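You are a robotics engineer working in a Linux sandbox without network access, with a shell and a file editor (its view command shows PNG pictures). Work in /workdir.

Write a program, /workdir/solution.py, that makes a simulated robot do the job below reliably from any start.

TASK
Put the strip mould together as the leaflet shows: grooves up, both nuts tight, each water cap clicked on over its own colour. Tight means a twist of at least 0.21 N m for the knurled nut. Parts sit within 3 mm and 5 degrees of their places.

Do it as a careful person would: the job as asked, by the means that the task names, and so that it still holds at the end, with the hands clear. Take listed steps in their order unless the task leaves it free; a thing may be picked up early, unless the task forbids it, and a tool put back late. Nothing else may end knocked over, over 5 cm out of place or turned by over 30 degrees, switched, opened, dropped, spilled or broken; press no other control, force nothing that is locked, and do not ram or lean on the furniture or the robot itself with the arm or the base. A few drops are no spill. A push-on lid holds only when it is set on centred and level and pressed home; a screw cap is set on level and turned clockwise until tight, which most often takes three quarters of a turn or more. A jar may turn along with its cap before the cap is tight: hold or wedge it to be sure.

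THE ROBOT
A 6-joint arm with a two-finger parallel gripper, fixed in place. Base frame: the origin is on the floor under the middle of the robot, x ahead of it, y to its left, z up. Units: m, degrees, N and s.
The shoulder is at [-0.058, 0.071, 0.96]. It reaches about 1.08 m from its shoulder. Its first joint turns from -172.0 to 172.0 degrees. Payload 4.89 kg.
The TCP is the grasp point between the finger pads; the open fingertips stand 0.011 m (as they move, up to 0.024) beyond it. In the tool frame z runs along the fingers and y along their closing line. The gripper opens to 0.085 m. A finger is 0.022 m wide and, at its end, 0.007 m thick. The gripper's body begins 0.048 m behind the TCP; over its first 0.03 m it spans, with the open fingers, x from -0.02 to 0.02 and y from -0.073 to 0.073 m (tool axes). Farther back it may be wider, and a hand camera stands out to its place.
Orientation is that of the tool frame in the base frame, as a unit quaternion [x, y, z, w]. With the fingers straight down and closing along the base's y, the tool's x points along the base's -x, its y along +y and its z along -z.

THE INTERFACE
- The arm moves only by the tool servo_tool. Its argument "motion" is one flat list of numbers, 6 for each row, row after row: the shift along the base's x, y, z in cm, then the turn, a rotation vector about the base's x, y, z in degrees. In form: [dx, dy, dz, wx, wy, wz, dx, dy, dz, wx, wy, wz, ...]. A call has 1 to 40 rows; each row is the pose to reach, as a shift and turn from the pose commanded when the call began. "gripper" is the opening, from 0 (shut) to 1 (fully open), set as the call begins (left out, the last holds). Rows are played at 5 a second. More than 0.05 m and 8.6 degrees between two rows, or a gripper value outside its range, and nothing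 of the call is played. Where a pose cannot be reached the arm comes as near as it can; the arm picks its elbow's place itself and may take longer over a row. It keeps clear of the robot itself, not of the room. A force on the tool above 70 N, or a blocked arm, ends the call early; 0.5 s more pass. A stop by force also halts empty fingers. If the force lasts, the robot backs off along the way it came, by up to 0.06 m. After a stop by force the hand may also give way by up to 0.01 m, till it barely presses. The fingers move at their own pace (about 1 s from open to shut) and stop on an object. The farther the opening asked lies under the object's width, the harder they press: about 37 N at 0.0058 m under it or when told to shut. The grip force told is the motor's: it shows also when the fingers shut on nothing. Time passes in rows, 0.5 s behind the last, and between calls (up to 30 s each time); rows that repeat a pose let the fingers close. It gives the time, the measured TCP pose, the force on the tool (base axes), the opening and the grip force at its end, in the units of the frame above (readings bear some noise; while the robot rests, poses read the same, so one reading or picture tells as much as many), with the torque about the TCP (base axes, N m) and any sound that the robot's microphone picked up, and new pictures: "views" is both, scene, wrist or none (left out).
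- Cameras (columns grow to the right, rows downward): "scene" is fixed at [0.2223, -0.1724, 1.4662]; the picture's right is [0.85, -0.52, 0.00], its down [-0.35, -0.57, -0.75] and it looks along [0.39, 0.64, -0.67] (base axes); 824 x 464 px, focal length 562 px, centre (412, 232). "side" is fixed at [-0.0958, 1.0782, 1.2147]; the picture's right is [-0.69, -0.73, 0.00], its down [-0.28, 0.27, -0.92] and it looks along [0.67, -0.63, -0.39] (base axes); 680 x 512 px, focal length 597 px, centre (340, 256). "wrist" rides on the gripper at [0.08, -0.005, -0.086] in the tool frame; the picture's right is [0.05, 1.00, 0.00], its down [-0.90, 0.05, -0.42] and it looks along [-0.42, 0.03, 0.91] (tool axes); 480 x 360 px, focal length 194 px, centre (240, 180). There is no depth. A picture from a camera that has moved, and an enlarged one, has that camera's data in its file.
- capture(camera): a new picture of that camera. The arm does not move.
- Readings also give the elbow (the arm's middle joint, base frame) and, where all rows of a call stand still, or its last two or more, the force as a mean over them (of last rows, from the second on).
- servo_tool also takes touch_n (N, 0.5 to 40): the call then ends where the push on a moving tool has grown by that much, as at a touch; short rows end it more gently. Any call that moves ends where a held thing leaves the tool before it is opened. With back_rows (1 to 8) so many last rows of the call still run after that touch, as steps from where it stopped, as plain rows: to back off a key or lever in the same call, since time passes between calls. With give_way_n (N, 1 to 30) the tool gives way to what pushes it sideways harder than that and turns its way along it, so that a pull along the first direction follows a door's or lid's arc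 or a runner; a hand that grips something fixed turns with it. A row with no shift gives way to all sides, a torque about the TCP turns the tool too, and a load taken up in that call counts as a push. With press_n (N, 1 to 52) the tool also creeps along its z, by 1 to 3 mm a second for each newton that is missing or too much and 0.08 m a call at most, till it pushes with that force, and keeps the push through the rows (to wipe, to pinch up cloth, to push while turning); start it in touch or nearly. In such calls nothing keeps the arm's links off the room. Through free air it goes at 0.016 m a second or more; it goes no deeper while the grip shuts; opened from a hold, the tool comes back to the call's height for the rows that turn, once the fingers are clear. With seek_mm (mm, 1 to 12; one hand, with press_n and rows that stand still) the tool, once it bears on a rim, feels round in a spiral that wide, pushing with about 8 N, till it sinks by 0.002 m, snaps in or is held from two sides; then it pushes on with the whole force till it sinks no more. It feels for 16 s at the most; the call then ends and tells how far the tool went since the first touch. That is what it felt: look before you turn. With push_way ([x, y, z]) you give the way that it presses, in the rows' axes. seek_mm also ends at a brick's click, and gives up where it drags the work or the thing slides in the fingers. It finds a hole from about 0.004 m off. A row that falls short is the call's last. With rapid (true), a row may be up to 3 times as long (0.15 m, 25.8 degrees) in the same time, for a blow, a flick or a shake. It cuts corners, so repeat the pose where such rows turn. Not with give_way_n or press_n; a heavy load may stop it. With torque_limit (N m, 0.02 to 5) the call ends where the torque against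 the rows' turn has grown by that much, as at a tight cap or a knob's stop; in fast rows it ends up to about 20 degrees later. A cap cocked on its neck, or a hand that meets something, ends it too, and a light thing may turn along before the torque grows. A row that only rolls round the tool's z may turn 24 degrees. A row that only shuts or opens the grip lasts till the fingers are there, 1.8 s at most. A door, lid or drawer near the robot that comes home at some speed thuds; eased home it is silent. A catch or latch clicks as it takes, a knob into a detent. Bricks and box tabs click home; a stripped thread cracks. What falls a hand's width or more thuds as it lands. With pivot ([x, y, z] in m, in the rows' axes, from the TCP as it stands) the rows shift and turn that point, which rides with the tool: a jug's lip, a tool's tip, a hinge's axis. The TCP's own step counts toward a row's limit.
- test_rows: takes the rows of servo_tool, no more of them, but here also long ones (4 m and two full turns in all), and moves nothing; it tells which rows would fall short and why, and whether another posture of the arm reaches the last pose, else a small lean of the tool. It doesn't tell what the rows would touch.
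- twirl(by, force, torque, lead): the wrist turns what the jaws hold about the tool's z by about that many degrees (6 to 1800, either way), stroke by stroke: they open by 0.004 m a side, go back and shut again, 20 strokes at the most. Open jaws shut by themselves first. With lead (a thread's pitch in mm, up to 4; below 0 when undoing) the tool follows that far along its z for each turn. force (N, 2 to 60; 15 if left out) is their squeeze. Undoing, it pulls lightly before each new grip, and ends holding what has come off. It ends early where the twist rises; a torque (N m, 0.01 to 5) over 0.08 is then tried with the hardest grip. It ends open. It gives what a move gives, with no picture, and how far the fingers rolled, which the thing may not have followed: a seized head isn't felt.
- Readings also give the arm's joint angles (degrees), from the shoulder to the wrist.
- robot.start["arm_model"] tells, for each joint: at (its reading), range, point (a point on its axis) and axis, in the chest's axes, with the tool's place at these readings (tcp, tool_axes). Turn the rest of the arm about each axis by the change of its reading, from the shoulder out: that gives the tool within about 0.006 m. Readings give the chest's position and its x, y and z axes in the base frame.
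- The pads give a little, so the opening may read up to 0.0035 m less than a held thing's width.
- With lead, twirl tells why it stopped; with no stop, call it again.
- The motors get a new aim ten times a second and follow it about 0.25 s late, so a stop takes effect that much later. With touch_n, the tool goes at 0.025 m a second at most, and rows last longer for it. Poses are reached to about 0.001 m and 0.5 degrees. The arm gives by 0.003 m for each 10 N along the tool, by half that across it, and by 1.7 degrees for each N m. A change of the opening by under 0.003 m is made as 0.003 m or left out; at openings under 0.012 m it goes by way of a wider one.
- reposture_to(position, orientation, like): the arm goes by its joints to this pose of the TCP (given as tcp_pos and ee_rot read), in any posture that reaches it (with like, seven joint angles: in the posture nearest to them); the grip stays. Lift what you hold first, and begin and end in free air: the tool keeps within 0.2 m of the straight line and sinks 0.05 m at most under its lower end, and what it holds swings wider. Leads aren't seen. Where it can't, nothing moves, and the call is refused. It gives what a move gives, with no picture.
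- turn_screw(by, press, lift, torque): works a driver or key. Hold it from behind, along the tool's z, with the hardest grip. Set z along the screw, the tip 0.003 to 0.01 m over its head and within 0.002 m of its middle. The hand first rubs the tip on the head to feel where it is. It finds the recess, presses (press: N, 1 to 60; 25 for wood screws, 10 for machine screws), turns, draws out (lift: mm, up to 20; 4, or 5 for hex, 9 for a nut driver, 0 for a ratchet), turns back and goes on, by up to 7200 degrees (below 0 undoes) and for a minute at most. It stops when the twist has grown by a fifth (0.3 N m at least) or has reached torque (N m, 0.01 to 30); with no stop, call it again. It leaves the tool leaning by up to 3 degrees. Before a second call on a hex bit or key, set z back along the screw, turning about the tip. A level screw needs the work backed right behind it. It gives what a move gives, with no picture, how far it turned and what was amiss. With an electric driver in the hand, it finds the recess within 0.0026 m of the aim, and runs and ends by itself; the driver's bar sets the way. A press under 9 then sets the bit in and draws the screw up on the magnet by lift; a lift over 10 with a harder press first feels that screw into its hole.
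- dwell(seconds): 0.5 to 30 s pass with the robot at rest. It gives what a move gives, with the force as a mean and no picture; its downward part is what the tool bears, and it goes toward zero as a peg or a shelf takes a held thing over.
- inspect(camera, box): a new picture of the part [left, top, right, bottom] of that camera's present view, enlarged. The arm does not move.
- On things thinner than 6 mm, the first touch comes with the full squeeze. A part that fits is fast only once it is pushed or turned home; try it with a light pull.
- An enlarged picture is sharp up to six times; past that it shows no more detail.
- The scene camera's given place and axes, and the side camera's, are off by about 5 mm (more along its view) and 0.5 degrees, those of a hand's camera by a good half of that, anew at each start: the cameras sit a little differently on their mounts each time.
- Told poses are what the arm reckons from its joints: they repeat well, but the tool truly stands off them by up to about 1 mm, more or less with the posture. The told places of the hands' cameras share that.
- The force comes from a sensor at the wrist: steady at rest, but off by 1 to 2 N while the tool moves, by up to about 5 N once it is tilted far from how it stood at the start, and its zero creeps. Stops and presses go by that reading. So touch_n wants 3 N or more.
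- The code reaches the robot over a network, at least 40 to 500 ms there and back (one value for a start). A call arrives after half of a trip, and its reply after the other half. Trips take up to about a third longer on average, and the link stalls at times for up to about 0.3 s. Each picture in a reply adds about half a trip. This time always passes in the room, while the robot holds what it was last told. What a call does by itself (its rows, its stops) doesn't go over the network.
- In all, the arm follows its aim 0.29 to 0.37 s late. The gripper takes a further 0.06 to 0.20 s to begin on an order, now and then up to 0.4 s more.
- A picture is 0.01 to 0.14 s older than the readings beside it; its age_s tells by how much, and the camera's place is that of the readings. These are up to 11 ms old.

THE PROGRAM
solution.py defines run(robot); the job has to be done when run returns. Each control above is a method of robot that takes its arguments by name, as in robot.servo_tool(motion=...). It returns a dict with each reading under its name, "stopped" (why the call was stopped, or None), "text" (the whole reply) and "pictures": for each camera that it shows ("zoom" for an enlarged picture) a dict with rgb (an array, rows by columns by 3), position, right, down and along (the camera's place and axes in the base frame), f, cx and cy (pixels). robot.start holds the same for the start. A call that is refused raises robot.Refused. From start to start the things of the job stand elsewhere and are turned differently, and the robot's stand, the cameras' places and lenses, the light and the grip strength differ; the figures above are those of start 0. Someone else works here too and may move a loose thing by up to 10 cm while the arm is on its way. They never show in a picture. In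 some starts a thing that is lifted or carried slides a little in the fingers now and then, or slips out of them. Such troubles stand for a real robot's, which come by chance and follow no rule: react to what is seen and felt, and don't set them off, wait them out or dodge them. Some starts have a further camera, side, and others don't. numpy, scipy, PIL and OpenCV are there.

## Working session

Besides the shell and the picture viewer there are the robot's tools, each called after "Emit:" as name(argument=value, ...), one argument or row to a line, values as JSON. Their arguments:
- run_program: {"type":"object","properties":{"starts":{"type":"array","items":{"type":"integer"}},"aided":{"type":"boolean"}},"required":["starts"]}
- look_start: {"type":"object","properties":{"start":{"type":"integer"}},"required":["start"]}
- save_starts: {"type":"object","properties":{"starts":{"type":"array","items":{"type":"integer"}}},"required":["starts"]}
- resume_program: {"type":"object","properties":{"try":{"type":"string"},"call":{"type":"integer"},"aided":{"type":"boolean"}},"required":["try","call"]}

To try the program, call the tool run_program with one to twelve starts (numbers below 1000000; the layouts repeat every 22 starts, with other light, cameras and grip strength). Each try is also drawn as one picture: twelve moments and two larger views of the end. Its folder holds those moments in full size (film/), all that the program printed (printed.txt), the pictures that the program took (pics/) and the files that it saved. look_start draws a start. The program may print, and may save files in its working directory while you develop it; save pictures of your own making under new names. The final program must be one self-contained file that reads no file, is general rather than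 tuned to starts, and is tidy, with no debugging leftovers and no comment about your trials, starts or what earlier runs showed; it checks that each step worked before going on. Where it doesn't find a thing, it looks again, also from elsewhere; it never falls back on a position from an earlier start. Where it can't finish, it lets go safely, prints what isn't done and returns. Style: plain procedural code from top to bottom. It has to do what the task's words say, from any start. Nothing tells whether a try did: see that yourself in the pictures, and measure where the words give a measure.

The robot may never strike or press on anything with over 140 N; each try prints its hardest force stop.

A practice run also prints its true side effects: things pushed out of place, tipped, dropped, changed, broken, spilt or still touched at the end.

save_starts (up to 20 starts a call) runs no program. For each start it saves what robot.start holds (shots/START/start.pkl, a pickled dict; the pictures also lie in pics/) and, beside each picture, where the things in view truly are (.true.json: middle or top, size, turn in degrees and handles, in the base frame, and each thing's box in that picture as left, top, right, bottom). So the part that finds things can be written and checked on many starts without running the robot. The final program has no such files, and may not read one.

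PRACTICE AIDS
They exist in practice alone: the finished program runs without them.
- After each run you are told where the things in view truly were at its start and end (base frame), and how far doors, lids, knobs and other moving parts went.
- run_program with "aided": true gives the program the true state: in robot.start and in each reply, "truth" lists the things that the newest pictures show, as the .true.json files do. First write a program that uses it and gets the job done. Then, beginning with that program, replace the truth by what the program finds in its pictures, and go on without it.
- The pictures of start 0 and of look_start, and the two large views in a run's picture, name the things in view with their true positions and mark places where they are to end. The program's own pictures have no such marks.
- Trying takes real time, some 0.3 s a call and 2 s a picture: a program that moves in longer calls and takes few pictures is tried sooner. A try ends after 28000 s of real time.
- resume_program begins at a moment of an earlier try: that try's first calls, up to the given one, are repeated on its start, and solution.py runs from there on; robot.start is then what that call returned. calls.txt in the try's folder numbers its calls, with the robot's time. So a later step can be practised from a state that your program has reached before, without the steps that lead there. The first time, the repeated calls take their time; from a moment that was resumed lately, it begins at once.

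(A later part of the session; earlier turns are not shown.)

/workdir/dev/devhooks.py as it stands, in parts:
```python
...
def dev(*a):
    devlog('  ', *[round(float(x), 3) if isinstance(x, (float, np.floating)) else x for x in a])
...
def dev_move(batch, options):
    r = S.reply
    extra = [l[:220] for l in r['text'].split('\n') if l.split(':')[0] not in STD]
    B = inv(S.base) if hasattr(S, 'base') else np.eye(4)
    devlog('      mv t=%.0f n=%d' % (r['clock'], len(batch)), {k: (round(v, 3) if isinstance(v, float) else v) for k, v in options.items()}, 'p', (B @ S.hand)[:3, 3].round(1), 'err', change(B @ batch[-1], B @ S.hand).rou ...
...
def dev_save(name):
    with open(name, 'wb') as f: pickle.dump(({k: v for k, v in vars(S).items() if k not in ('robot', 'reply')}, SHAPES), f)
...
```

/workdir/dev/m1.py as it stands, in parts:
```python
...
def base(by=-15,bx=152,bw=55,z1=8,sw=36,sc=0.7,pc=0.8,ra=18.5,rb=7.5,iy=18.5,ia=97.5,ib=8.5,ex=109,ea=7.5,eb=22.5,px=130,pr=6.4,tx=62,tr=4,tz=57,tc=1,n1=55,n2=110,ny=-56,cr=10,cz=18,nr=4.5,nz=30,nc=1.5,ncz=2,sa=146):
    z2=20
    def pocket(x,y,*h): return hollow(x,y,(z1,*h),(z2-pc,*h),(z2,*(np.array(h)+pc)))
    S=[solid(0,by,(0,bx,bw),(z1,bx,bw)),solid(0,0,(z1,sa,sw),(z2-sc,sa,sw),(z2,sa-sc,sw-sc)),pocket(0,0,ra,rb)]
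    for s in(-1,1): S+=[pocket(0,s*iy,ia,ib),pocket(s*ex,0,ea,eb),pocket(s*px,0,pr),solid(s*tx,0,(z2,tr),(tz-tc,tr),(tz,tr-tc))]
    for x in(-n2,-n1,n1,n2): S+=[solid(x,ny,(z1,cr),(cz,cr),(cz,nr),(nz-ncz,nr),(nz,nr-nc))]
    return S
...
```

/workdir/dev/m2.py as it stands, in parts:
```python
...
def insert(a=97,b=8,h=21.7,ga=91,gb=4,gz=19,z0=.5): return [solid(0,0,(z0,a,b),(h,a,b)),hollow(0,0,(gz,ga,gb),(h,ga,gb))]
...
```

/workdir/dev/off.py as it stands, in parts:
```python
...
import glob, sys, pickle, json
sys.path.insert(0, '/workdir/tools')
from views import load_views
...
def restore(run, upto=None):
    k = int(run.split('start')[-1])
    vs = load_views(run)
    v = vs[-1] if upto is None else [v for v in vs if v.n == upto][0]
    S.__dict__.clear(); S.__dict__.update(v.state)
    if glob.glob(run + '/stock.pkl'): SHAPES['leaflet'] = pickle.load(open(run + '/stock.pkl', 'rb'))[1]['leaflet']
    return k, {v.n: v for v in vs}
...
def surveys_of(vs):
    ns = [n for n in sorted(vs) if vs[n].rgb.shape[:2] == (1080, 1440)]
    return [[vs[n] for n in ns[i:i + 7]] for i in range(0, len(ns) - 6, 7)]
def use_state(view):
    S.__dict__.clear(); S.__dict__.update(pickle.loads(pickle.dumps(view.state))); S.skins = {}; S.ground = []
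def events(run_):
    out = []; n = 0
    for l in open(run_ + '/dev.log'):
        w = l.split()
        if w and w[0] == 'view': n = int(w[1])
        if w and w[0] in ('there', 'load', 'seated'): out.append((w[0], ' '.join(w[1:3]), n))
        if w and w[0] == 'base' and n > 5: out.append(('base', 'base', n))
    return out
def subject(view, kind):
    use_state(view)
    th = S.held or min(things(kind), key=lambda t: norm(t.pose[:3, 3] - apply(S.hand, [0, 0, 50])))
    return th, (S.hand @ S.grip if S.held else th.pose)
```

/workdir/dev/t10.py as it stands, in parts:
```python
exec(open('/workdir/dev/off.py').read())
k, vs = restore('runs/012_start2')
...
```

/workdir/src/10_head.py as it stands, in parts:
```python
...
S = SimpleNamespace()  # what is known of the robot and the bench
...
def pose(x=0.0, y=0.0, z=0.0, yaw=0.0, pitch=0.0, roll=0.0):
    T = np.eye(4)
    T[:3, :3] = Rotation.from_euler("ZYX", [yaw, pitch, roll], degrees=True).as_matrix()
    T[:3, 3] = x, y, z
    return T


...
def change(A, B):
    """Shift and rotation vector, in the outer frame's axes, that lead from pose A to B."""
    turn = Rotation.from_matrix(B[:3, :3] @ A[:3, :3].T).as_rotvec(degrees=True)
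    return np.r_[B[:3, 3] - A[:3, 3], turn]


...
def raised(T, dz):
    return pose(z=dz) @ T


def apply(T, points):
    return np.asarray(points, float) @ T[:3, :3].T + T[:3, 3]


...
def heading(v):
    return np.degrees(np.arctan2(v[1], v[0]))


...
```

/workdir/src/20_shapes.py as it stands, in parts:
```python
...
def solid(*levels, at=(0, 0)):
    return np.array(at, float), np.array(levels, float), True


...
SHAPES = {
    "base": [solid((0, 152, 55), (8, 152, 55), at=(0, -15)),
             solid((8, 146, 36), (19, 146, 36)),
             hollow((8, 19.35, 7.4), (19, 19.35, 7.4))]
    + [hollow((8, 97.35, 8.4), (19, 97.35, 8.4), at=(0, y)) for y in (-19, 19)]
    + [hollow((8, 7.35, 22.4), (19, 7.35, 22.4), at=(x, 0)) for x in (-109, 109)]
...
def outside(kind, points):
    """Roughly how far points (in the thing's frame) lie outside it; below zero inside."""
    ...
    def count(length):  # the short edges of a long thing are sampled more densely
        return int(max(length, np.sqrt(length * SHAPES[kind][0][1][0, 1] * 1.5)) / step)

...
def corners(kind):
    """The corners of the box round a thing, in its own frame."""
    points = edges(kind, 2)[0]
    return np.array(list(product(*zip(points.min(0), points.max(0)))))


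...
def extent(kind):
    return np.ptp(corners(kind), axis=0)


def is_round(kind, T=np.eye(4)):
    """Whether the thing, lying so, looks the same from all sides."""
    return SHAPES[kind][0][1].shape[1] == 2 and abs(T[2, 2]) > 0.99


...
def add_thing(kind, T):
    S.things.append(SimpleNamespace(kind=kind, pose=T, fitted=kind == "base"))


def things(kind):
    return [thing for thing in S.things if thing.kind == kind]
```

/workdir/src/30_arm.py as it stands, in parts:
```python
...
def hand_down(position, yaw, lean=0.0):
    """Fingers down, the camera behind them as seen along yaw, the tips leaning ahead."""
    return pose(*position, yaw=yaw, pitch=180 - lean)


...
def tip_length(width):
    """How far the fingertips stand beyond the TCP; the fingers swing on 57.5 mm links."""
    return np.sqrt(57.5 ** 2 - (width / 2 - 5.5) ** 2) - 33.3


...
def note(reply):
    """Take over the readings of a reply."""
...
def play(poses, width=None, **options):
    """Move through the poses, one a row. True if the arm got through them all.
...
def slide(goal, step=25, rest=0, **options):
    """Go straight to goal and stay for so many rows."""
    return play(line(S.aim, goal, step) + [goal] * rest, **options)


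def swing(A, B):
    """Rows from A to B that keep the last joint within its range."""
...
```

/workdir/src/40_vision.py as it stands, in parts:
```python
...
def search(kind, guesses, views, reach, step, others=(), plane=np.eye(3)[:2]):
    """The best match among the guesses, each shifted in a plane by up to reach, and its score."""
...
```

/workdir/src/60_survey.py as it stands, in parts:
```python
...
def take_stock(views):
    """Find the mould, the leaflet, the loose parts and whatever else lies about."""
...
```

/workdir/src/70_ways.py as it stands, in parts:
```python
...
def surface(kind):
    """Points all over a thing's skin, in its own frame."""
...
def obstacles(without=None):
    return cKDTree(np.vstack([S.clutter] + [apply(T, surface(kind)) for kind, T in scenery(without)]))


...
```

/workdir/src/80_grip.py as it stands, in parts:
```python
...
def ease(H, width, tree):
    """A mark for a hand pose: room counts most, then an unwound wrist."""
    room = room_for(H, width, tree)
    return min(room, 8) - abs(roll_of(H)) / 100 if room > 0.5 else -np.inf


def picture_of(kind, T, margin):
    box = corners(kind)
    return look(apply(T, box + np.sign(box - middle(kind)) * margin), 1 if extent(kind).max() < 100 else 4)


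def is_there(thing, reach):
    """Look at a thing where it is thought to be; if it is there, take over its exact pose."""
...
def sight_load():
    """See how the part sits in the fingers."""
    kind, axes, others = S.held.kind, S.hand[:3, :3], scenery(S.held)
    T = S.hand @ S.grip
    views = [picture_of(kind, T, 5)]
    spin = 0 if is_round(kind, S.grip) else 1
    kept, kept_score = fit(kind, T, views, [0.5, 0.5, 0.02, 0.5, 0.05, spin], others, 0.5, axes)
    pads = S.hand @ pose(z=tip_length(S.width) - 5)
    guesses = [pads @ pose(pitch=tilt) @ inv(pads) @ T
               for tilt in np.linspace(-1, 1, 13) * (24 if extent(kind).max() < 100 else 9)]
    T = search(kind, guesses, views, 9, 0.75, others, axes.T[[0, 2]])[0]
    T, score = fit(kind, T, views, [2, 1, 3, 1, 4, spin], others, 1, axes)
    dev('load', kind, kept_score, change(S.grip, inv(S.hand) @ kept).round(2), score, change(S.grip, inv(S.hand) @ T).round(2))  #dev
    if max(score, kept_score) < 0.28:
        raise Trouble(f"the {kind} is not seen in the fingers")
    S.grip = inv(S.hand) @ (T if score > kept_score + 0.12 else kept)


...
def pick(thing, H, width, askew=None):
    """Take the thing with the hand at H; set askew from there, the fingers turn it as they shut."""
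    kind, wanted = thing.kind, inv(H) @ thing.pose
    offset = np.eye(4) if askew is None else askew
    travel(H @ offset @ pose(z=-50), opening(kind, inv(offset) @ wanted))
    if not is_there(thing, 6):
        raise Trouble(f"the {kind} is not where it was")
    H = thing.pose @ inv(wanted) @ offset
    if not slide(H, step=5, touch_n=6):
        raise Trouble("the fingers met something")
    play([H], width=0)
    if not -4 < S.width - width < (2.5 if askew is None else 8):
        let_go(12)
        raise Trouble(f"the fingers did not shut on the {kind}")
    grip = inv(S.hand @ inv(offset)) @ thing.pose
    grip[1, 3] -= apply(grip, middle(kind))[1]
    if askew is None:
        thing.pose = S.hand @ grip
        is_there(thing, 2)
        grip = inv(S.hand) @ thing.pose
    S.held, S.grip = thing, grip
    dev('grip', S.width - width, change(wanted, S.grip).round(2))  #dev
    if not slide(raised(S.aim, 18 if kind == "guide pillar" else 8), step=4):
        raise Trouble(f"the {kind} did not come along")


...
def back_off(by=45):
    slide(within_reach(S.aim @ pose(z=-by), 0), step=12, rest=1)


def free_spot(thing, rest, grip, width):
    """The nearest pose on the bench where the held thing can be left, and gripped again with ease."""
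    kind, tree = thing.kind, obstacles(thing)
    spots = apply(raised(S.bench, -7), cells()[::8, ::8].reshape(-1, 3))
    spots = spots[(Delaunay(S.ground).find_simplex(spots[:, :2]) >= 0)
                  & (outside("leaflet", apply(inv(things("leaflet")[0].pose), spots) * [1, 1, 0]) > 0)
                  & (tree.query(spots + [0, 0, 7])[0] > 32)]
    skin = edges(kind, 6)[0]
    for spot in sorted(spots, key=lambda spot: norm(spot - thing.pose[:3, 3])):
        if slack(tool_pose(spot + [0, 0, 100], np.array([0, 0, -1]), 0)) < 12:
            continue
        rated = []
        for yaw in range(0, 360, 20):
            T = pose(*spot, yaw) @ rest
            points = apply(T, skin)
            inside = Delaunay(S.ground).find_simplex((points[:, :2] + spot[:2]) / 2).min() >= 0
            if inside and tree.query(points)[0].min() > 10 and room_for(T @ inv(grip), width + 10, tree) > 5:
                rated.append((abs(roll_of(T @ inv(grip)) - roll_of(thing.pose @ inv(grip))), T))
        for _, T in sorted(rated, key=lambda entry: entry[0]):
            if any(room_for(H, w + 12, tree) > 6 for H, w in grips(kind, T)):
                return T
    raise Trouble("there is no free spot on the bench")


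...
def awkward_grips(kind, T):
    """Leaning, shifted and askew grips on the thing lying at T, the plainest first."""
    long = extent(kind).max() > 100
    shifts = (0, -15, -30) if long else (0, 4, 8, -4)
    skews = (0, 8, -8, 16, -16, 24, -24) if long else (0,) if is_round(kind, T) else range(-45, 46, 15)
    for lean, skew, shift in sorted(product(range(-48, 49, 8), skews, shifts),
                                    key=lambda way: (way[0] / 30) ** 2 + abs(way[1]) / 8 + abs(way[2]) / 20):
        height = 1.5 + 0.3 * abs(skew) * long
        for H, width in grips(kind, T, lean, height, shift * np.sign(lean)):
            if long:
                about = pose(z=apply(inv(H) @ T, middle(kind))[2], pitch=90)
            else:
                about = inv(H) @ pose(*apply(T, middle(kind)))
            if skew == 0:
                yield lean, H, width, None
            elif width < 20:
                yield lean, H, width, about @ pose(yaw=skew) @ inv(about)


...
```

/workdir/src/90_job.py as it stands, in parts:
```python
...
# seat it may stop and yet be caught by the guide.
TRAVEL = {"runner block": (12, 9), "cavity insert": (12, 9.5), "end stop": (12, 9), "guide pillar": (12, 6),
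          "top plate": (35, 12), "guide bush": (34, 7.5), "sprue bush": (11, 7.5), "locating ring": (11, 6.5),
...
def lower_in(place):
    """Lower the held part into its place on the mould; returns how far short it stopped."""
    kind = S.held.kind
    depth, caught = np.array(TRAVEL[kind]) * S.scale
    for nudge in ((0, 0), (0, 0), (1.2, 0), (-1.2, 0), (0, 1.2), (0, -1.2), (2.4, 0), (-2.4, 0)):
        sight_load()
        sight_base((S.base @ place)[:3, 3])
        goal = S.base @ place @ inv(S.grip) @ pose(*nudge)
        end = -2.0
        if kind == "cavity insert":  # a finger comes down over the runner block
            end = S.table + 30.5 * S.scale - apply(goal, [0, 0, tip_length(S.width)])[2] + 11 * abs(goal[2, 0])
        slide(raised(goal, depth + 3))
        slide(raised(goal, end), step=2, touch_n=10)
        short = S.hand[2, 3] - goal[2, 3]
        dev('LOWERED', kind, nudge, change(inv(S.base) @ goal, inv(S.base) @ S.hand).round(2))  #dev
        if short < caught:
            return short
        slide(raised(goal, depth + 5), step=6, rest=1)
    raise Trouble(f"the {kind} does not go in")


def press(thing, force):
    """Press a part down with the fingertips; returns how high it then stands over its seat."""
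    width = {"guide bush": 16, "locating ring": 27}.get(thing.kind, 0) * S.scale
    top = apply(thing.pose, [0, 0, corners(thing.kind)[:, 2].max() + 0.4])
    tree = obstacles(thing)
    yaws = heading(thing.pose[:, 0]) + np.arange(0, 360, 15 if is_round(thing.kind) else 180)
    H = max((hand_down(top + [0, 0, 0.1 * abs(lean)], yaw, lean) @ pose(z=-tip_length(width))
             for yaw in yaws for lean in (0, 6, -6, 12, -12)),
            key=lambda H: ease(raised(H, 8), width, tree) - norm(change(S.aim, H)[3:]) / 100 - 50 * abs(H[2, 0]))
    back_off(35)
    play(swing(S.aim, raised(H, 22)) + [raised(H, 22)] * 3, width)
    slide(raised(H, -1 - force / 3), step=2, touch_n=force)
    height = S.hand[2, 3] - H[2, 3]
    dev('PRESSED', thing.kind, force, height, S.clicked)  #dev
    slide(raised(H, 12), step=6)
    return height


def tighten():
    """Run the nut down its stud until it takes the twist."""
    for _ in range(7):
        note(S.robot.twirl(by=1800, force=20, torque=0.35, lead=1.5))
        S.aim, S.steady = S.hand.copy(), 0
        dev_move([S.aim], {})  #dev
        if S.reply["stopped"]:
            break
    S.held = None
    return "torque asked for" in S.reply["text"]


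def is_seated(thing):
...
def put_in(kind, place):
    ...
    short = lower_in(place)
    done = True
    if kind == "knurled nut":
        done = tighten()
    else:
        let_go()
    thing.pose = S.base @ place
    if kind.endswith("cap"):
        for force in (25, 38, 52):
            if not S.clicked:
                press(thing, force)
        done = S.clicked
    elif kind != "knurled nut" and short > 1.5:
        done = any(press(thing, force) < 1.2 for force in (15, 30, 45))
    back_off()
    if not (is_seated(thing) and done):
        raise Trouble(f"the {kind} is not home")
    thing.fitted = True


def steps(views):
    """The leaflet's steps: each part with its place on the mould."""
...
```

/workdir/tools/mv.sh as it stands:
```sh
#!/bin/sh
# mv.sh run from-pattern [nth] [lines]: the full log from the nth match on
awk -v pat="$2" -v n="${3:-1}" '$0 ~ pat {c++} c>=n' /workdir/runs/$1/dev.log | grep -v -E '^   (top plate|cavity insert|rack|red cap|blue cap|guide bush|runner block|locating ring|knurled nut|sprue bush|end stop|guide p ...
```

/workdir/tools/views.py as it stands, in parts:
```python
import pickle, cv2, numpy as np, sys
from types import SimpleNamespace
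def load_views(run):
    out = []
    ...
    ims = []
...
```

```bash
cd /workdir && cat > tools/ed.py <<'EOF'
def sub(path, old, new):
    path = '/workdir/src/' + path if not path.startswith(('/', 'src', 'dev')) else path
    s = open(path).read(); assert s.count(old) == 1, (path, old, s.count(old)); open(path, 'w').write(s.replace(old, new))
def redef(path, name, new):
    """replace a top-level function"""
    import re
    path = '/workdir/src/' + path
    s = open(path).read()
    m = re.search(r'^def %s\(.*?(?=^\S|\Z)' % name, s, re.S | re.M)
    first = s.index('\n', m.start())
    m2 = re.search(r'^\S|\Z', s[first:], re.M)
    end = first + m2.start()
    open(path, 'w').write(s[:m.start()] + new.strip('\n') + ('\n\n\n' if new.strip() else '') + s[end:])
EOF
python3 - <<'EOF'
import sys; sys.path.insert(0,'/workdir/tools')
from ed import *
sub('80_grip.py', '''                  & (outside("leaflet", apply(inv(things("leaflet")[0].pose), spots) * [1, 1, 0]) > 0)
                  & (tree.query(spots + [0, 0, 7])[0] > 32)]''', '''                  & (tree.query(spots + [0, 0, 7])[0] > 32) & (card.query(spots[:, :2])[0] > 80)]''')
sub('80_grip.py', '''    kind, tree = thing.kind, obstacles(thing)
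    spots =''', '''    kind, tree = thing.kind, obstacles(thing)
    card = cKDTree(apply(things("leaflet")[0].pose, surface("leaflet"))[:, :2])
    spots =''')
redef('90_job.py', 'press', '''
def press(thing, force):
    """Press a part with the fingertips till it snaps in or bears the force; returns its height over its seat."""
    width = {"guide bush": 16, "locating ring": 27}.get(thing.kind, 0) * S.scale
    top = apply(thing.pose, [0, 0, corners(thing.kind)[:, 2].max()])
    tree = obstacles(thing)
    yaws = heading(thing.pose[:, 0]) + np.arange(0, 360, 15 if is_round(thing.kind) else 180)
    H = max((hand_down(top + [0, 0, 0.1 * abs(lean)], yaw, lean) @ pose(z=-tip_length(width))
             for yaw in yaws for lean in (0, 6, -6, 12, -12)),
            key=lambda H: ease(raised(H, 8), width, tree) - norm(change(S.aim, H)[3:]) / 100 - 50 * abs(H[2, 0]))
    back_off(35)
    play(swing(S.aim, raised(H, 22)) + [raised(H, 22)] * 3, width)
    slide(raised(H, -4), step=2, touch_n=10)
    for _ in range(10):
        if S.clicked or S.force[2] > force or not slide(raised(S.aim, -2.5), rest=2):
            break
    height = S.hand[2, 3] - H[2, 3]
    dev('PRESSED', thing.kind, S.force[2], height, S.clicked)  #dev
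    slide(raised(H, 12), step=6)
    return height
''')
redef('90_job.py', 'tighten', '''
def tighten():
    """Run the nut down its stud until it takes the twist; ask for less only if the fingers slip."""
    for torque in (0.35,) * 5 + (0.3, 0.3, 0.26, 0.26):
        note(S.robot.twirl(by=1800, force=20, torque=torque, lead=1.5))
        S.aim, S.steady = S.hand.copy(), 0
        dev_move([S.aim], {})  #dev
        if S.reply["stopped"]:
            break
    S.held = None
    return "torque asked for" in S.reply["text"]
''')
sub('90_job.py', '''        for force in (25, 38, 52):
            if not S.clicked:
                press(thing, force)
        done = S.clicked
    elif kind != "knurled nut" and short > 1.5:
        done = any(press(thing, force) < 1.2 for force in (15, 30, 45))
''', '''        done = press(thing, 50) < 0.2 or S.clicked
    elif kind != "knurled nut" and short > 1.5:
        done = any(press(thing, force) < 2 for force in (12, 40))
''')
sub('90_job.py', '''        end = -2.0
        if kind == "cavity insert":  # a finger comes down over the runner block
            end = S.table + 30.5 * S.scale - apply(goal, [0, 0, tip_length(S.width)])[2] + 11 * abs(goal[2, 0])
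        slide(raised(goal, depth + 3))
        slide(raised(goal, end), step=2, touch_n=10)
''', '''        slide(raised(goal, depth + 3))
        slide(raised(goal, -2), step=2, touch_n=10)
''')
sub('90_job.py', '''{"runner block": (12, 9), "cavity insert": (12, 9.5), "end stop": (12, 9),''', '''{"runner block": (12, 7.5), "cavity insert": (12, 7.6), "end stop": (12, 7.5),''')
EOF
python3 tools/stats.py 012 | cut -c1-250; tools/mv.sh 012_start1 '===== cavity' 1 70 | grep -v view | tail -42 | cut -c1-200
```

```text
LOWERED cavity insert [ 9.6  8.2  9.  10.4  9.   8.8  9.2  9.4  8.8  7.5  6.3  7.7  7.2  7.5  7.6  7.6  7.6  7.3  7.   8.2  8.2]
LOWERED end stop [ 0.   0.6  0.1 -0.4  0.4  0.2 -0.8 -0.3 -0.   0.1 -0.2  9.2  9.6  8.9  0.1 -0.2  0. ]
LOWERED guide bush [ 0.   0.1  0.4 -0.2 -0.2 -0.1 -0.  -0.1 -0.3  0.1  0.2 -0.3]
LOWERED guide pillar [-0.1 -0.1  0.  -0.1  0.3  0.1 -0.5  0.  -0.  -0.3  0.1 -0.  -0.2 -0.1]
LOWERED knurled nut [9.  9.2 9.3 9.1 8.3 8.2 7.3 7.3 7.8 8.1]
LOWERED locating ring [0.1 0.2 0.1 0.  0.3]
LOWERED red cap [0.7 0.7 1.3 0.8 0.6 0.8 0.6 0.6 0.8 0.6 0.7 0.7 0.8 0.9 0.8 0.3 0.8 0.7]
LOWERED runner block [-0.2 -0.2  0.1 -0.2 -0.2  0.   0.2 -0. ]
LOWERED sprue bush [-0.1  0.1 -0.   0.2  0.1]
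LOWERED top plate [-1.2  0.6 -0.1 -0.3  0.1 -1.8 -0. ]
PRESSED cavity insert [(15.0, -0.2), (15.0, -0.2), (15.0, 6.1), (30.0, 6.0), (15.0, -0.1), (15.0, -0.1), (15.0, -0.2), (15.0, -0.3), (15.0, -0.1), (15.0, -0.2), (15.0, -0.4), (15.0, -0.3), (15.0, -0.3), (15.0, -0.2), (15.0, 0.1), (15.0, -0.1)]
PRESSED red cap [(25.0, 0.4), (38.0, -0.7), (25.0, 0.4), (38.0, -0.6), (25.0, -0.4), (25.0, -0.5), (25.0, 0.3), (38.0, -0.5), (25.0, 0.4), (38.0, -0.5), (25.0, -0.5), (25.0, -0.6), (25.0, 0.2), (38.0, -0.9), (25.0, -0.7), (25.0, -0.6), (25.0, 0.9), (
base  117 score min 0.33 |d|max [1.19 0.91 0.39]
load cavity insert 25 kept min 0.49 |d|max [1.5  0.76] gain med/max 0.01 0.07
       012_start1 23 0.595 0.645 [-3.9  -0.18 -0.37  0.23  0.16 -0.11]
       012_start1 25 0.587 0.631 [-3.9  -0.15 -0.42 -0.    0.05  0.06]
       012_start1 27 0.578 0.648 [-3.62 -0.07 -0.46 -0.2  -0.79 -0.05]
       012_start1 29 0.552 0.62 [-3.16 -0.   -0.18  0.1  -0.73  0.06]
       012_start1 31 0.564 0.629 [-3.46  0.05 -0.61 -0.07 -0.62  0.01]
       012_start1 33 0.584 0.645 [-4.47 -0.09 -0.45  0.06 -0.68 -0.13]
       012_start2 27 0.547 0.479 [ 0.85  0.16  6.56 -0.69  1.46  0.13]
       012_start5 27 0.49 0.408 [-12.27   0.54  -6.13  -1.5   -3.08   0.44]
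       012_start7 28 0.605 0.602 [ 5.28 -0.04  2.49 -0.23  0.22 -0.09]
load end stop 22 kept min 0.56 |d|max [0.72 0.67] gain med/max 0.06 0.31
       012_start0 43 0.557 0.774 [ 0.05 -0.29 -0.43 -0.29 -1.4  -0.19]
       012_start2 47 0.759 0.89 [-0.3  -0.06  0.46 -0.18 -0.6  -0.31]
       012_start3 38 0.563 0.874 [ 1.21  0.33 -2.14  0.24 -2.03  0.28]
       012_start4 33 0.596 0.773 [-0.93  0.21  0.91 -0.29 -0.74 -0.09]
       012_start4 38 0.728 0.86 [-0.13  0.37  0.48 -0.25 -0.61 -0.19]
       012_start5 47 0.714 0.736 [ 2.67 -0.85 -2.44 -0.29  1.65 -0.19]
       012_start5 52 0.845 0.686 [ -3.52  -0.15  -2.56  -1.05 -14.19   0.19]
load guide bush 14 kept min 0.55 |d|max [0.39 0.43] gain med/max 0.07 0.18
       012_start5 75 0.576 0.715 [ 0.07  0.43  0.3   0.07  2.01 -0.  ]
       012_start5 80 0.552 0.73 [ 0.28 -0.07  0.24 -0.23  1.53  0.07]
load guide pillar 14 kept min 0.55 |d|max [0.98 0.98] gain med/max 0.00 0.07
       012_start0 48 0.737 0.555 [ 4.62  0.13  5.64  0.51 10.97  0.05]
       012_start3 46 0.739 0.531 [ 3.4  -0.91  5.33  0.5  10.83  0.05]
       012_start4 43 0.547 0.471 [ 7.    0.86 -3.62 -1.08  3.82 -0.04]
       012_start5 60 0.698 0.514 [ 5.84  0.23  3.01 -0.32 11.7  -0.03]
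       012_start7 54 0.832 0.591 [ 7.53  0.22 -3.96 -0.22  3.73 -0.01]
load knurled nut 12 kept min 0.49 |d|max [0.68 0.58] gain med/max 0.10 0.15
       012_start2 87 0.55 0.675 [-0.33  0.16  0.31 -0.04  1.48 -0.  ]
       012_start4 78 0.493 0.641 [0.16 0.21 0.52 0.08 1.43 0.  ]
       012_start4 83 0.49 0.613 [ 0.25 -0.24  0.59  0.13  1.43 -0.  ]
load locating ring 5 kept min 0.53 |d|max [0.34 0.27] gain med/max 0.01 0.03
load red cap 19 kept min 0.56 |d|max [0.51 0.67] gain med/max 0.07 0.13
       012_start0 106 0.592 0.724 [ 0.86  0.11 -1.13  0.38  0.4  -0.  ]
load runner block 8 kept min 0.58 |d|max [0.56 0.67] gain med/max 0.05 0.09
load sprue bush 5 kept min 0.68 |d|max [0.33 0.44] gain med/max 0.01 0.06
load top plate 7 kept min 0.27 |d|max [0.73 0.5 ] gain med/max 0.11 0.25
       012_start0 58 0.411 0.535 [-1.78  0.43  1.32  0.03 -0.59 -0.47]
       012_start5 70 0.274 0.521 [ 0.29  0.58  2.97 -1.74  0.39 -0.16]
       012_start6 62 0.389 0.519 [-0.49  0.06  2.23 -0.14 -0.04 -0.33]
seated cavity insert 14 score min 0.41 |d|max [0.78 0.61 0.61]
seated end stop 14 score min 0.71 |d|max [0.64 0.39 0.25]
seated guide bush 12 score min 0.69 |d|max [0.81 0.71 0.  ]
seated guide pillar 14 score min 0.64 |d|max [0.4  0.58 0.  ]
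seated knurled nut 10 score min 0.51 |d|max [0.47 0.37 0.  ]
seated locating ring 5 score min 0.64 |d|max [0.34 0.2  0.  ]
seated red cap 17 score min 0.56 |d|max [0.38 0.63 0.  ]
seated runner block 8 score min 0.47 |d|max [0.61 0.6  1.16]
seated sprue bush 5 score min 0.76 |d|max [0.32 0.52 0.  ]
seated top plate 7 score min 0.51 |d|max [0.6  0.68 0.36]
there cavity insert 38 score min 0.42 |d|max [2.15 6.02 0.17]
there end stop 38 score min 0.33 |d|max [1.19 1.33 0.77]
there guide bush 29 score min 0.43 |d|max [1.36 2.23 0.  ]
there guide pillar 28 score min 0.50 |d|max [0.83 1.03 0.  ]
there knurled nut 24 score min 0.45 |d|max [1.2  0.96 0.  ]
there locating ring 10 score min 0.49 |d|max [0.6  0.85 0.  ]
there red cap 38 score min 0.54 |d|max [0.84 1.01 0.  ]
there runner block 16 score min 0.48 |d|max [0.57 1.04 1.75]
there sprue bush 10 score min 0.66 |d|max [0.67 1.16 0.  ]
there top plate 14 score min 0.33 |d|max [1.16 1.62 0.41]
 mv t=140 n=1 {} p [-4.2 18.1 59.2] err [ 0.17 0.21 -0.2 0.08 0.24 0.04] F [-0.1 -0.1 -3.9] T [ 0.04 -0.01 0.02] w 15.0 g 41
 mv t=142 n=4 {'touch_n': 10} p [-4.5 18.2 55.7] err [-0.04 0.27 3.23 -0.05 0.53 0.04] F [ 2.1 -2.4 3.5] T [ 0.14 0.4 -0.01] w 15.0 g 41
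 LOWERED cavity insert (0, 0) [-0.04 0.27 10.41 -0.05 0.53 0.04]
 mv t=143 n=3 {} p [-4.2 18.1 61.2] err [ 0.25 0.14 -0.2 -0.04 -0.08 0.15] F [ 0.1 -0.1 -4.1] T [ 0.04 0.02 -0.01] w 15.0 g 40
 load cavity insert 0.587 [-0.53 -0.18 -0.01 0.07 -0.02 0.06] 0.631 [-3.9 -0.15 -0.42 -0. 0.05 0.06]
 base 0.516 [ 0.15 -0.06 0.02 0. 0. 0. ]
 mv t=147 n=1 {} p [-3.7 17.7 58.9] err [ 0.24 -0.13 -0.49 0.03 -0.06 0.09] F [ 0.2 -1. -3.8] T [0.15 0.03 0.01] w 15.0 g 41
 mv t=148 n=4 {'touch_n': 10} p [-3.9 17.6 54.3] err [ 0.03 -0.22 1.82 0.02 0.55 0.09] F [ 1.3 -0.8 1.2] T [0.06 0.35 0.02] w 15.0 g 40
 LOWERED cavity insert (0, 0) [ 0.03 -0.22 9.02 0.02 0.55 0.09]
 mv t=150 n=3 {} p [-3.7 17.7 60.8] err [ 0.17 -0.07 -0.59 0.03 -0.06 0.09] F [ 0.3 -0.6 -4.8] T [ 0.09 0.05 -0.01] w 15.0 g 41
 load cavity insert 0.578 [-0.43 -0.13 -0.01 -0.02 -0.1 -0.05] 0.648 [-3.62 -0.07 -0.46 -0.2 -0.79 -0.05]
 base 0.519 [-0.01 0.15 -0.01 0. 0. -0. ]
 mv t=153 n=1 {} p [-2.2 17.7 59.5] err [0.09 0.07 0.11 0.01 0.04 0.14] F [ 0.6 -0.2 -4.2] T [ 0.03 0.09 -0.02] w 15.0 g 41
 mv t=155 n=4 {'touch_n': 10} p [-2.2 17.8 54.1] err [ 0.16 0.14 1.6 -0.08 0.44 0.03] F [ 2.1 -2.3 0.5] T [ 0.13 0.2 -0.02] w 15.0 g 41
 LOWERED cavity insert (1.2, 0) [ 0.16 0.14 8.83 -0.08 0.44 0.03]
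 mv t=156 n=3 {} p [-2.1 17.9 61.4] err [0.23 0.22 0.01 0.01 0.04 0.14] F [ 0.2 -1. -3.9] T [0.16 0.03 0. ] w 15.0 g 41
 load cavity insert 0.552 [ 0.36 0.02 -0. 0.05 -0.1 0.05] 0.62 [-3.16 -0. -0.18 0.1 -0.73 0.06]
 base 0.519 [ 0.13 -0.04 -0. 0. 0. -0.03]
 mv t=160 n=1 {} p [-5.2 17.5 58.8] err [-0.04 -0.22 -0.56 0.06 0.14 0.12] F [ 0.2 -0.8 -3.8] T [0.14 0.02 0. ] w 15.0 g 41
 mv t=161 n=4 {'touch_n': 10} p [-4.8 17.9 54.4] err [0.36 0.22 1.88 0.01 0.65 0.11] F [ 1. -0.9 0.1] T [0.12 0.32 0.03] w 15.0 g 41
 LOWERED cavity insert (-1.2, 0) [0.36 0.22 9.15 0.01 0.65 0.11]
 mv t=163 n=3 {} p [-5.2 17.5 61. ] err [-0.04 -0.22 -0.36 0.06 0.14 0.12] F [ 0.2 -0.3 -3.9] T [ 0.06 0.03 -0.02] w 15.0 g 41
 load cavity insert 0.564 [ 0.73 0.03 -0.01 0. -0.08 -0. ] 0.629 [-3.46 0.05 -0.61 -0.07 -0.62 0.01]
 base 0.517 [-0.2 -0.2 0.04 0. 0. 0.02]
 mv t=166 n=1 {} p [-4.8 16.7 59.4] err [-0.06 0.17 0.04 0.06 0.21 0.1 ] F [ 0. -0.4 -4. ] T [0.07 0.02 0. ] w 15.0 g 40
 mv t=168 n=4 {'touch_n': 10} p [-5. 17.5 54.6] err [-0.24 1.01 2.07 0.23 0.64 0.24] F [ 2.2 1.7 -0.5] T [0.18 0.33 0.08] w 15.0 g 41
 LOWERED cavity insert (0, 1.2) [-0.24 1.01 9.35 0.23 0.64 0.24]
 mv t=169 n=3 {} p [-4.6 15.9 61.3] err [ 0.13 -0.68 -0.06 0.06 0.21 0.1 ] F [ 0.6 -1.2 -3.8] T [ 0.17 0.08 -0.02] w 15.0 g 41
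 load cavity insert 0.584 [-0.5 -0.09 -0. -0. -0.06 -0.13] 0.645 [-4.47 -0.09 -0.45 0.06 -0.68 -0.13]
 base 0.459 [-0.06 0.14 0.04 0. 0. 0.01]
 mv t=173 n=1 {} p [-4.5 18.3 59. ] err [-0.19 -0.51 -0.33 0.06 0.28 0.21] F [ 0.3 -0.4 -3.8] T [0.09 0.05 0.01] w 15.0 g 41
 mv t=174 n=4 {'touch_n': 10} p [-4.2 18.1 54. ] err [ 0.03 -0.71 1.46 -0.18 0.62 -0. ] F [ 0.6 -2.7 0.1] T [-0. 0.33 -0.01] w 15.0 g 41
 LOWERED cavity insert (0, -1.2) [ 0.03 -0.71 8.78 -0.18 0.62 -0. ]
 mv t=176 n=1 {'gripper': 0.271} p [-4.1 18.1 53.8] err [ 0.18 -0.71 1.26 -0.25 0.76 -0. ] F [ 0.3 -0.6 -0.5] T [ 0.09 -0.02 0.02] w 23.5 g 0
 mv t=178 n=4 {} p [-4.1 18.9 87.5] err [ 0.4 -0.28 -0.1 -0.01 0.03 0. ] F [ 0.6 -0.7 -0.1] T [ 0.11 0.09 -0.01] w 23.5 g 0
 mv t=180 n=4 {'gripper': 0.0} p [-0.1 17.5 73.9] err [-0.11 -0.11 0.11 -0.36 0.02 -0.19] F [ 0.6 -0.6 0.4] T [0.06 0.13 0.03] w 0.0 g 29
 mv t=183 n=15 {'touch_n': 15} p [-0. 17.1 57.9] err [-0.02 -0.46 12.11 -0.36 0.02 -0.19] F [ 0.4 -0.8 1.4] T [0.11 0.01 0.01] w 0.0 g 29 stopped in row 14: TOUCH
 PRESSED cavity insert 15 6.11 False
 mv t=184 n=1 {} p [-0.1 17.2 62.9] err [-0.09 -0.39 -0.89 -0.32 0.12 -0.19] F [ 0.2 -0.2 0.2] T [0.03 0.02 0. ] w 0.0 g 29
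 mv t=186 n=4 {} p [-0.1 17.2 98.6] err [-0.09 -0.38 -0.15 -0.35 0.01 -0.18] F [ 0. -1. -0.1] T [0.16 0. 0.01] w 0.0 g 29
 mv t=187 n=4 {'gripper': 0.0} p [-0.2 17.5 73.3] err [-0.25 -0.11 -0.49 0.15 0.07 -0.19] F [ 0.4 -0.6 0.1] T [0.14 0.06 0.01] w 0.0 g 29
 mv t=191 n=17 {'touch_n': 30} p [-0.2 17.6 57.8] err [-0.18 -0.04 17.01 0.02 0.36 -0.19] F [ 1. -1.7 3.6] T [0.1 0.02 0.02] w 0.0 g 31 stopped in row 17: TOUCH
```

```bash
cd /workdir && cat > dev/t11.py <<'EOF'
"""replay there/load fits of long parts"""
exec(open('/workdir/dev/off.py').read())
kinds = sys.argv[1].split(',')
for run_ in sys.argv[2:]:
    k, vs = restore(run_)
    SHAPES['leaflet'] = [solid((0, 1, 1), (1, 1, 1))]
    for what, kind, n in events(run_):
        if kind.split()[-1] not in kinds or what not in ('there', 'load'): continue
        th, T = subject(vs[n], kind)
        picture_of = lambda *a: vs[n]
        print(run_[-6:], n, end='')
        if what == 'there': is_there(th, 6 if norm(th.pose[:3,3]-S.hand[:3,3]) > 60 else 2)
        else: sight_load()
EOF
python3 dev/t11.py insert,plate runs/012_start[0-3] 2>&1 | sed 's/  */ /g' > /tmp/o1 & python3 dev/t11.py insert,plate runs/012_start[4-7] 2>&1 | sed 's/  */ /g' > /tmp/o2; wait; cat /tmp/o1 /tmp/o2 | sed 's/cavity //; s/top //; s/ -\?0\. -\?0\. -\?0\. / /'
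```

```text
start0 21 there insert 0.722 [ 0.2 -0.11 0.02]
start0 22 there insert 0.685 [-0.26 -0.04 -0.01]
start0 23 load insert 0.68 [-0.28 0.1 -0.02 -0.16 -0.13 0.06] 0.689 [-0.28 0.06 -0.11 -0.07 -0.08 0.06]
start0 25 load insert 0.663 [-0.36 -0.2 -0.07 -0.11 -0.64 -0.09] 0.675 [-0.36 -0.26 0.02 0.07 -0.76 -0.09]
start0 28 there insert 0.607 [-0.18 0.21 0.1 ]
start0 29 there insert 0.648 [ 0.34 0.06 0.02]
start0 30 load insert 0.651 [ 0.12 -0.28 0. 0.15 -0.03 0.08] 0.662 [ 0.25 -0.25 0.56 0.11 -0.2 0.08]
start0 31 there insert 0.703 [0.03 0.34 0.03]
start0 32 there insert 0.696 [ 0.2 0.12 0.03]
start0 33 load insert 0.694 [ 0.13 0.55 -0.01 -0.42 -0.04 -0.03] 0.704 [ 0.12 0.59 -0.1 -0.56 0.02 -0.03]
start0 56 there plate 0.545 [-0.23 0.63 0.01]
start0 57 there plate 0.519 [1.15 0.15 0.04]
start0 58 load plate 0.606 [-0.37 0.16 -0.03 -0.04 -0.18 -0.4 ] 0.616 [-0.3 0.14 -0.19 0.01 -0.28 -0.39]
start1 21 there insert 0.571 [0.32 0.35 0. ]
start1 22 there insert 0.64 [-0.24 -0.24 -0.02]
start1 23 load insert 0.543 [-0.33 -0.22 0. 0.29 0.01 -0.1 ] 0.662 [-3.9 -0.14 -0.1 0.06 0.1 -0.1 ]
start1 25 load insert 0.543 [-0.24 -0.12 -0.02 -0.11 -0.14 0.07] 0.654 [-3.9 -0.08 -0.14 -0.23 -0.03 0.07]
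start1 27 load insert 0.515 [-0.36 -0.11 0.01 -0.11 -0.14 -0.05] 0.674 [-3.63 -0.04 -0.2 -0.31 -0.84 -0.04]
start1 29 load insert 0.509 [ 0.06 0.05 -0.03 -0.05 -0.42 0.05] 0.651 [-3.13 0.1 0.08 -0.22 -0.8 0.07]
start1 31 load insert 0.522 [ 0.33 0.1 -0.01 -0.24 -0.17 0.01] 0.655 [-3.47 0.12 -0.31 -0.3 -0.71 0.01]
start1 33 load insert 0.548 [-0.26 -0.05 -0. -0.09 -0.18 -0.12] 0.676 [-4.47 -0.1 -0.18 0.08 -0.73 -0.12]
start2 21 there insert 0.647 [0.28 0.43 0.03]
start2 22 there insert 0.61 [ 0.2 -2.46 0.03]
start2 23 load insert 0.678 [ 0.66 0.11 -0.03 -0.24 0.02 0.01] 0.68 [ 0.63 0.09 -0.25 -0.19 0.18 0.01]
start2 26 there insert 0.639 [0.2 0.77 0.07]
start2 27 load insert 0.541 [ 0.58 -0.1 0.02 -0.28 0.04 0.5 ] 0.673 [ 2.29 0.04 3.39 -0.48 -0.27 0.32]
start2 28 there insert 0.584 [-0.5 5.72 0.08]
start2 29 there insert 0.607 [-0.53 0.04 0.02]
start2 30 load insert 0.701 [-0.14 -0.79 -0. -0.01 -0.02 -0.06] 0.552 [ 0.4 -0.71 1.9 -0.08 1.64 -0.11]
start2 60 there plate 0.576 [-0.09 -0.12 -0. ]
start2 61 there plate 0.592 [ 0.11 0.21 0.01]
start2 62 load plate 0.572 [-0.13 0.03 0.02 0.4 0.02 -0.27] 0.574 [-0.2 0.06 0.17 0.31 0.06 -0.28]
start3 21 there insert 0.617 [0.17 0.72 0.02]
start3 22 there insert 0.642 [ 0.01 -0.06 0.03]
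start3 23 load insert 0.668 [-0.15 0.06 0.02 0.03 0.1 0.15] 0.672 [-0.14 0.06 0.09 0.07 0.07 0.14]
start3 26 there insert 0.677 [-0.35 0.45 -0.02]
start3 27 there insert 0.719 [ 0.14 -0.09 0.04]
start3 28 load insert 0.69 [-0.43 -0.15 -0. 0.37 0.01 -0.05] 0.692 [-0.43 -0.22 -0.04 0.53 0.04 -0.05]
start3 54 there plate 0.62 [-0.45 0.67 -0.31]
start3 55 there plate 0.605 [ 0.68 -0.11 -0.02]
start3 56 load plate 0.567 [-0.53 -0.32 -0.07 -0.02 0.12 0.01] 0.606 [-0.38 -0.36 -0.52 0.42 0.04 0.02]
start4 21 there insert 0.594 [0.23 0.06 0.03]
start4 22 there insert 0.53 [0.16 0.26 0.19]
start4 23 load insert 0.59 [ 0.38 -0.36 0.04 0.41 0.04 -0.03] 0.608 [ 0.41 -0.25 0.43 0.17 -0.21 -0.02]
start4 26 there insert 0.594 [-0.2 0.13 0.13]
start4 27 there insert 0.599 [0.17 0.18 0.05]
start4 28 load insert 0.591 [-0.13 0.15 0.04 0.02 0.18 -0.21] 0.597 [-0.13 0.2 0.23 -0.07 0.11 -0.19]
start4 51 there plate 0.518 [-0.07 -0.87 0.03]
start4 52 there plate 0.563 [-0.05 0.21 -0.06]
start4 53 load plate 0.565 [-0.3 0.09 -0. 0.48 0.11 -0.32] 0.565 [-0.29 0.09 0. 0.65 0.17 -0.32]
start5 21 there insert 0.55 [-0.01 0.57 -0.03]
start5 22 there insert 0.56 [ 0.13 0.33 -0. ]
start5 23 load insert 0.615 [-0.2 0.28 0.08 -0.28 0.39 -0.04] 0.642 [-0.16 0.36 0.55 -0.48 0.1 -0.04]
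start5 26 there insert 0.63 [ 0.27 0.21 -0.09]
start5 27 load insert 0.577 [-1.48 0.49 0. -1.18 -0.02 0.74] 0.603 [-1.2 0.66 1.2 -1.46 -0.42 0.48]
start5 28 there insert 0.573 [-0.52 1.46 0.18]
start5 29 there insert 0.569 [-0.02 0.59 0.03]
start5 37 there insert 0.565 [0.22 0.41 0.02]
start5 38 there insert 0.6 [ 0.39 0.15 -0.01]
start5 39 load insert 0.637 [ 0.07 0.21 0.02 -0.33 0.17 0.18] 0.641 [ 0.07 0.23 0.02 -0.37 0.19 0.18]
start5 68 there plate 0.543 [ 0.06 -0.03 0.02]
start5 69 there plate 0.55 [-0.3 0.35 -0.16]
start5 70 load plate 0.295 [ 1.38 -0.09 0.04 -0.01 -0.17 0.21] 0.553 [ 0.55 0.39 2.33 -0.12 0.22 -0.28]
start6 21 there insert 0.677 [-0.22 -0.06 0.02]
start6 22 there insert 0.678 [-0.25 0.54 0.02]
start6 23 load insert 0.75 [-0.01 -0.32 0.02 -0.16 0.07 -0.19] 0.744 [-0.04 -0.27 0.21 -0.31 -0.05 -0.18]
start6 26 there insert 0.636 [0.02 0.41 0.01]
start6 27 there insert 0.647 [-0.16 -0.07 0.1 ]
start6 28 load insert 0.706 [-0.32 0.07 0.01 -0.29 0.09 0.12] 0.704 [-0.32 0.11 0.04 -0.39 0.08 0.13]
start6 60 there plate 0.606 [-0.29 1. 0. ]
start6 61 there plate 0.594 [ 0.66 -0.1 0.01]
start6 62 load plate 0.618 [-0.02 -0.02 0. 0.02 -0.01 -0.32] 0.617 [-0.02 -0.02 0.02 0. -0.01 -0.32]
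start7 21 there insert 0.621 [-0.34 0.14 0.01]
start7 22 there insert 0.606 [-0.34 0.43 0.02]
start7 23 load insert 0.692 [ 0.08 0.04 0.01 0.05 0.21 -0.05] 0.69 [ 0.06 0.07 -0.03 -0.01 0.26 -0.05]
start7 26 there insert 0.623 [-1.25 0. -0.09]
start7 27 there insert 0.634 [-0.33 -0.17 -0.03]
start7 28 load insert 0.693 [ 0.01 -0.08 0. -0.17 -0.01 -0.06] 0.775 [ 5.43 -0.06 2.46 -0.2 0.04 -0.07]
start7 29 there insert 0.6 [-2.16 6.06 0.05]
start7 30 there insert 0.623 [ 0.29 0.35 -0. ]
start7 31 load insert 0.691 [ 0.5 0.01 0.03 -0.16 0.12 0.08] 0.694 [ 0.53 -0.03 0.13 -0.06 0.06 0.08]
start7 57 there plate 0.537 [-0.22 -0.1 0.01]
start7 58 there plate 0.564 [-0.52 0.73 -0.14]
start7 59 load plate 0.572 [ 0.34 -0.25 -0.01 -0.35 0.12 0.05] 0.577 [ 0.36 -0.24 -0.02 -0.5 0.19 0.04]
```

```bash
cd /workdir && python3 - <<'EOF'
import sys; sys.path.insert(0,'/workdir/tools')
from ed import *
sub('80_grip.py', "(T if score > kept_score + 0.12 else kept)", "(T if score > kept_score + (0.05 if is_long(kind) else 0.12) else kept)")
sub('80_grip.py', "(24 if extent(kind).max() < 100 else 9)", "(9 if is_long(kind) else 24)")
sub('80_grip.py', "1 if extent(kind).max() < 100 else 4)", "4 if is_long(kind) else 1)")
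sub('80_grip.py', "    long = extent(kind).max() > 100\n", "    long = is_long(kind)\n")
sub('80_grip.py', "is_there(thing, 6)", "is_there(thing, 8)")
sub('20_shapes.py', "def is_round(", '''def is_long(kind):
    return extent(kind).max() > 100


def is_round(''')
sub('90_job.py', '''        short = S.hand[2, 3] - goal[2, 3]
        dev('LOWERED', kind, nudge, change(inv(S.base) @ goal, inv(S.base) @ S.hand).round(2))  #dev
''', '''        if is_long(kind):  # an end that catches tilts it in the fingers
            sight_load()
        short = (apply(S.hand @ S.grip, corners(kind)) - apply(S.base @ place, corners(kind)))[:, 2].max()
        if not is_long(kind):
            short = S.hand[2, 3] - goal[2, 3]
        dev('LOWERED', kind, nudge, change(inv(S.base) @ goal, inv(S.base) @ S.hand).round(2), short)  #dev
''')
sub('90_job.py', '"cavity insert": (12, 7.6)', '"cavity insert": (12, 9.3)')
EOF
cat > dev/mkstock.py <<'EOF'
exec(open('/workdir/dev/off.py').read())
def dev(*a):
    if str(a[0]).startswith(('STOCK','follow')): print(*a)
for run_ in sys.argv[1:]:
    k, vs = restore(run_)
    views = surveys_of(vs)[0]
    use_state(views[-1])
    S.things, S.skins, S.held = [], {}, None
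    S.clicked, S.steady, S.surveys, S.ground = False, 1, 1, []
    S.table, S.bench = S.base[2, 3], S.base @ pose(-40)
    add_thing('base', S.base)
    t0 = time.time()
    take_stock(views)
    S.to_do = steps(views)
    L = things('leaflet')[0]
    print(run_, round(time.time() - t0), [s[0] for s in S.to_do[-4:]], apply(inv(S.base)@L.pose, corners('leaflet'))[[0,4]].round().ravel())
    dev_save('/workdir/cache/stock%d.pkl' % k)
EOF
python3 dev/mkstock.py runs/012_start[0-6] > /tmp/o1 2>&1 & python3 dev/mkstock.py runs/012_start7 runs/009_start{8,12,15,17} runs/010_start10 > /tmp/o2 2>&1; wait; cat /tmp/o1 /tmp/o2
```

```text
follow base 0.6846233473128256 [-0.13 -0.01  0.    0.    0.   -0.01]
STOCK lacking {} []
runs/012_start0 31 ['blue cap', 'red cap', 'blue cap', 'red cap'] [-236.   99.    8.  207.   68.    8.]
follow base 0.6788159072208908 [ 0.09  0.33  0.    0.    0.   -0.  ]
STOCK lacking {} []
runs/012_start1 33 ['blue cap', 'red cap', 'blue cap', 'red cap'] [-220.   78.    8.  239.  126.    8.]
follow base 0.614231958545853 [-0.05  0.21  0.    0.    0.   -0.  ]
STOCK lacking {} []
runs/012_start2 32 ['blue cap', 'red cap', 'blue cap', 'red cap'] [-195.   52.    8.  219.   95.    8.]
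follow base 0.695795141483189 [-0.46  0.03  0.    0.    0.    0.01]
STOCK lacking {} []
runs/012_start3 32 ['blue cap', 'red cap', 'blue cap', 'red cap'] [-244.   64.    8.  205.   72.    8.]
follow base 0.6127871998899269 [ 0.43  0.35  0.    0.    0.   -0.01]
STOCK lacking {} []
runs/012_start4 34 ['blue cap', 'red cap', 'blue cap', 'red cap'] [-214.   53.    8.  203.   75.    8.]
follow base 0.6810438718845198 [-0.09  0.1   0.    0.    0.    0.  ]
STOCK lacking {} []
runs/012_start5 35 ['blue cap', 'red cap', 'blue cap', 'red cap'] [-210.   50.    8.  226.  175.    8.]
follow base 0.6887158927792146 [-0.33 -0.13  0.    0.    0.    0.01]
STOCK lacking {} []
runs/012_start6 33 ['blue cap', 'red cap', 'blue cap', 'red cap'] [-209.  112.    8.  209.   97.    8.]
follow base 0.6641917393572092 [-0.25  0.09  0.    0.    0.   -0.03]
STOCK lacking {} []
runs/012_start7 31 ['blue cap', 'red cap', 'blue cap', 'red cap'] [-227.   48.    8.  241.   81.    8.]
follow base 0.6884057782191421 [-0.   -0.04  0.    0.    0.   -0.  ]
STOCK lacking {} []
runs/009_start8 32 ['blue cap', 'red cap', 'blue cap', 'red cap'] [-256.   80.    8.  204.   96.    8.]
follow base 0.677969689965383 [-0.25  0.36  0.    0.    0.   -0.01]
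STOCK lacking {} []
runs/009_start12 31 ['blue cap', 'red cap', 'blue cap', 'red cap'] [-160.  108.    8.  265.   41.    8.]
follow base 0.676861237009021 [-0.39  0.32  0.    0.    0.   -0.01]
STOCK lacking {} []
runs/009_start15 32 ['blue cap', 'red cap', 'blue cap', 'red cap'] [-208.   96.    8.  243.   41.    8.]
follow base 0.6683723540588359 [-0.04  0.31  0.    0.    0.    0.01]
STOCK lacking {} []
runs/009_start17 32 ['blue cap', 'red cap', 'blue cap', 'red cap'] [-255.   57.    8.  209.   57.    8.]
follow base 0.7243165347338794 [-0.26  0.07  0.    0.    0.   -0.01]
STOCK lacking {} []
runs/010_start10 32 ['blue cap', 'red cap', 'blue cap', 'red cap'] [-217.   74.    8.  251.   66.    8.]
```

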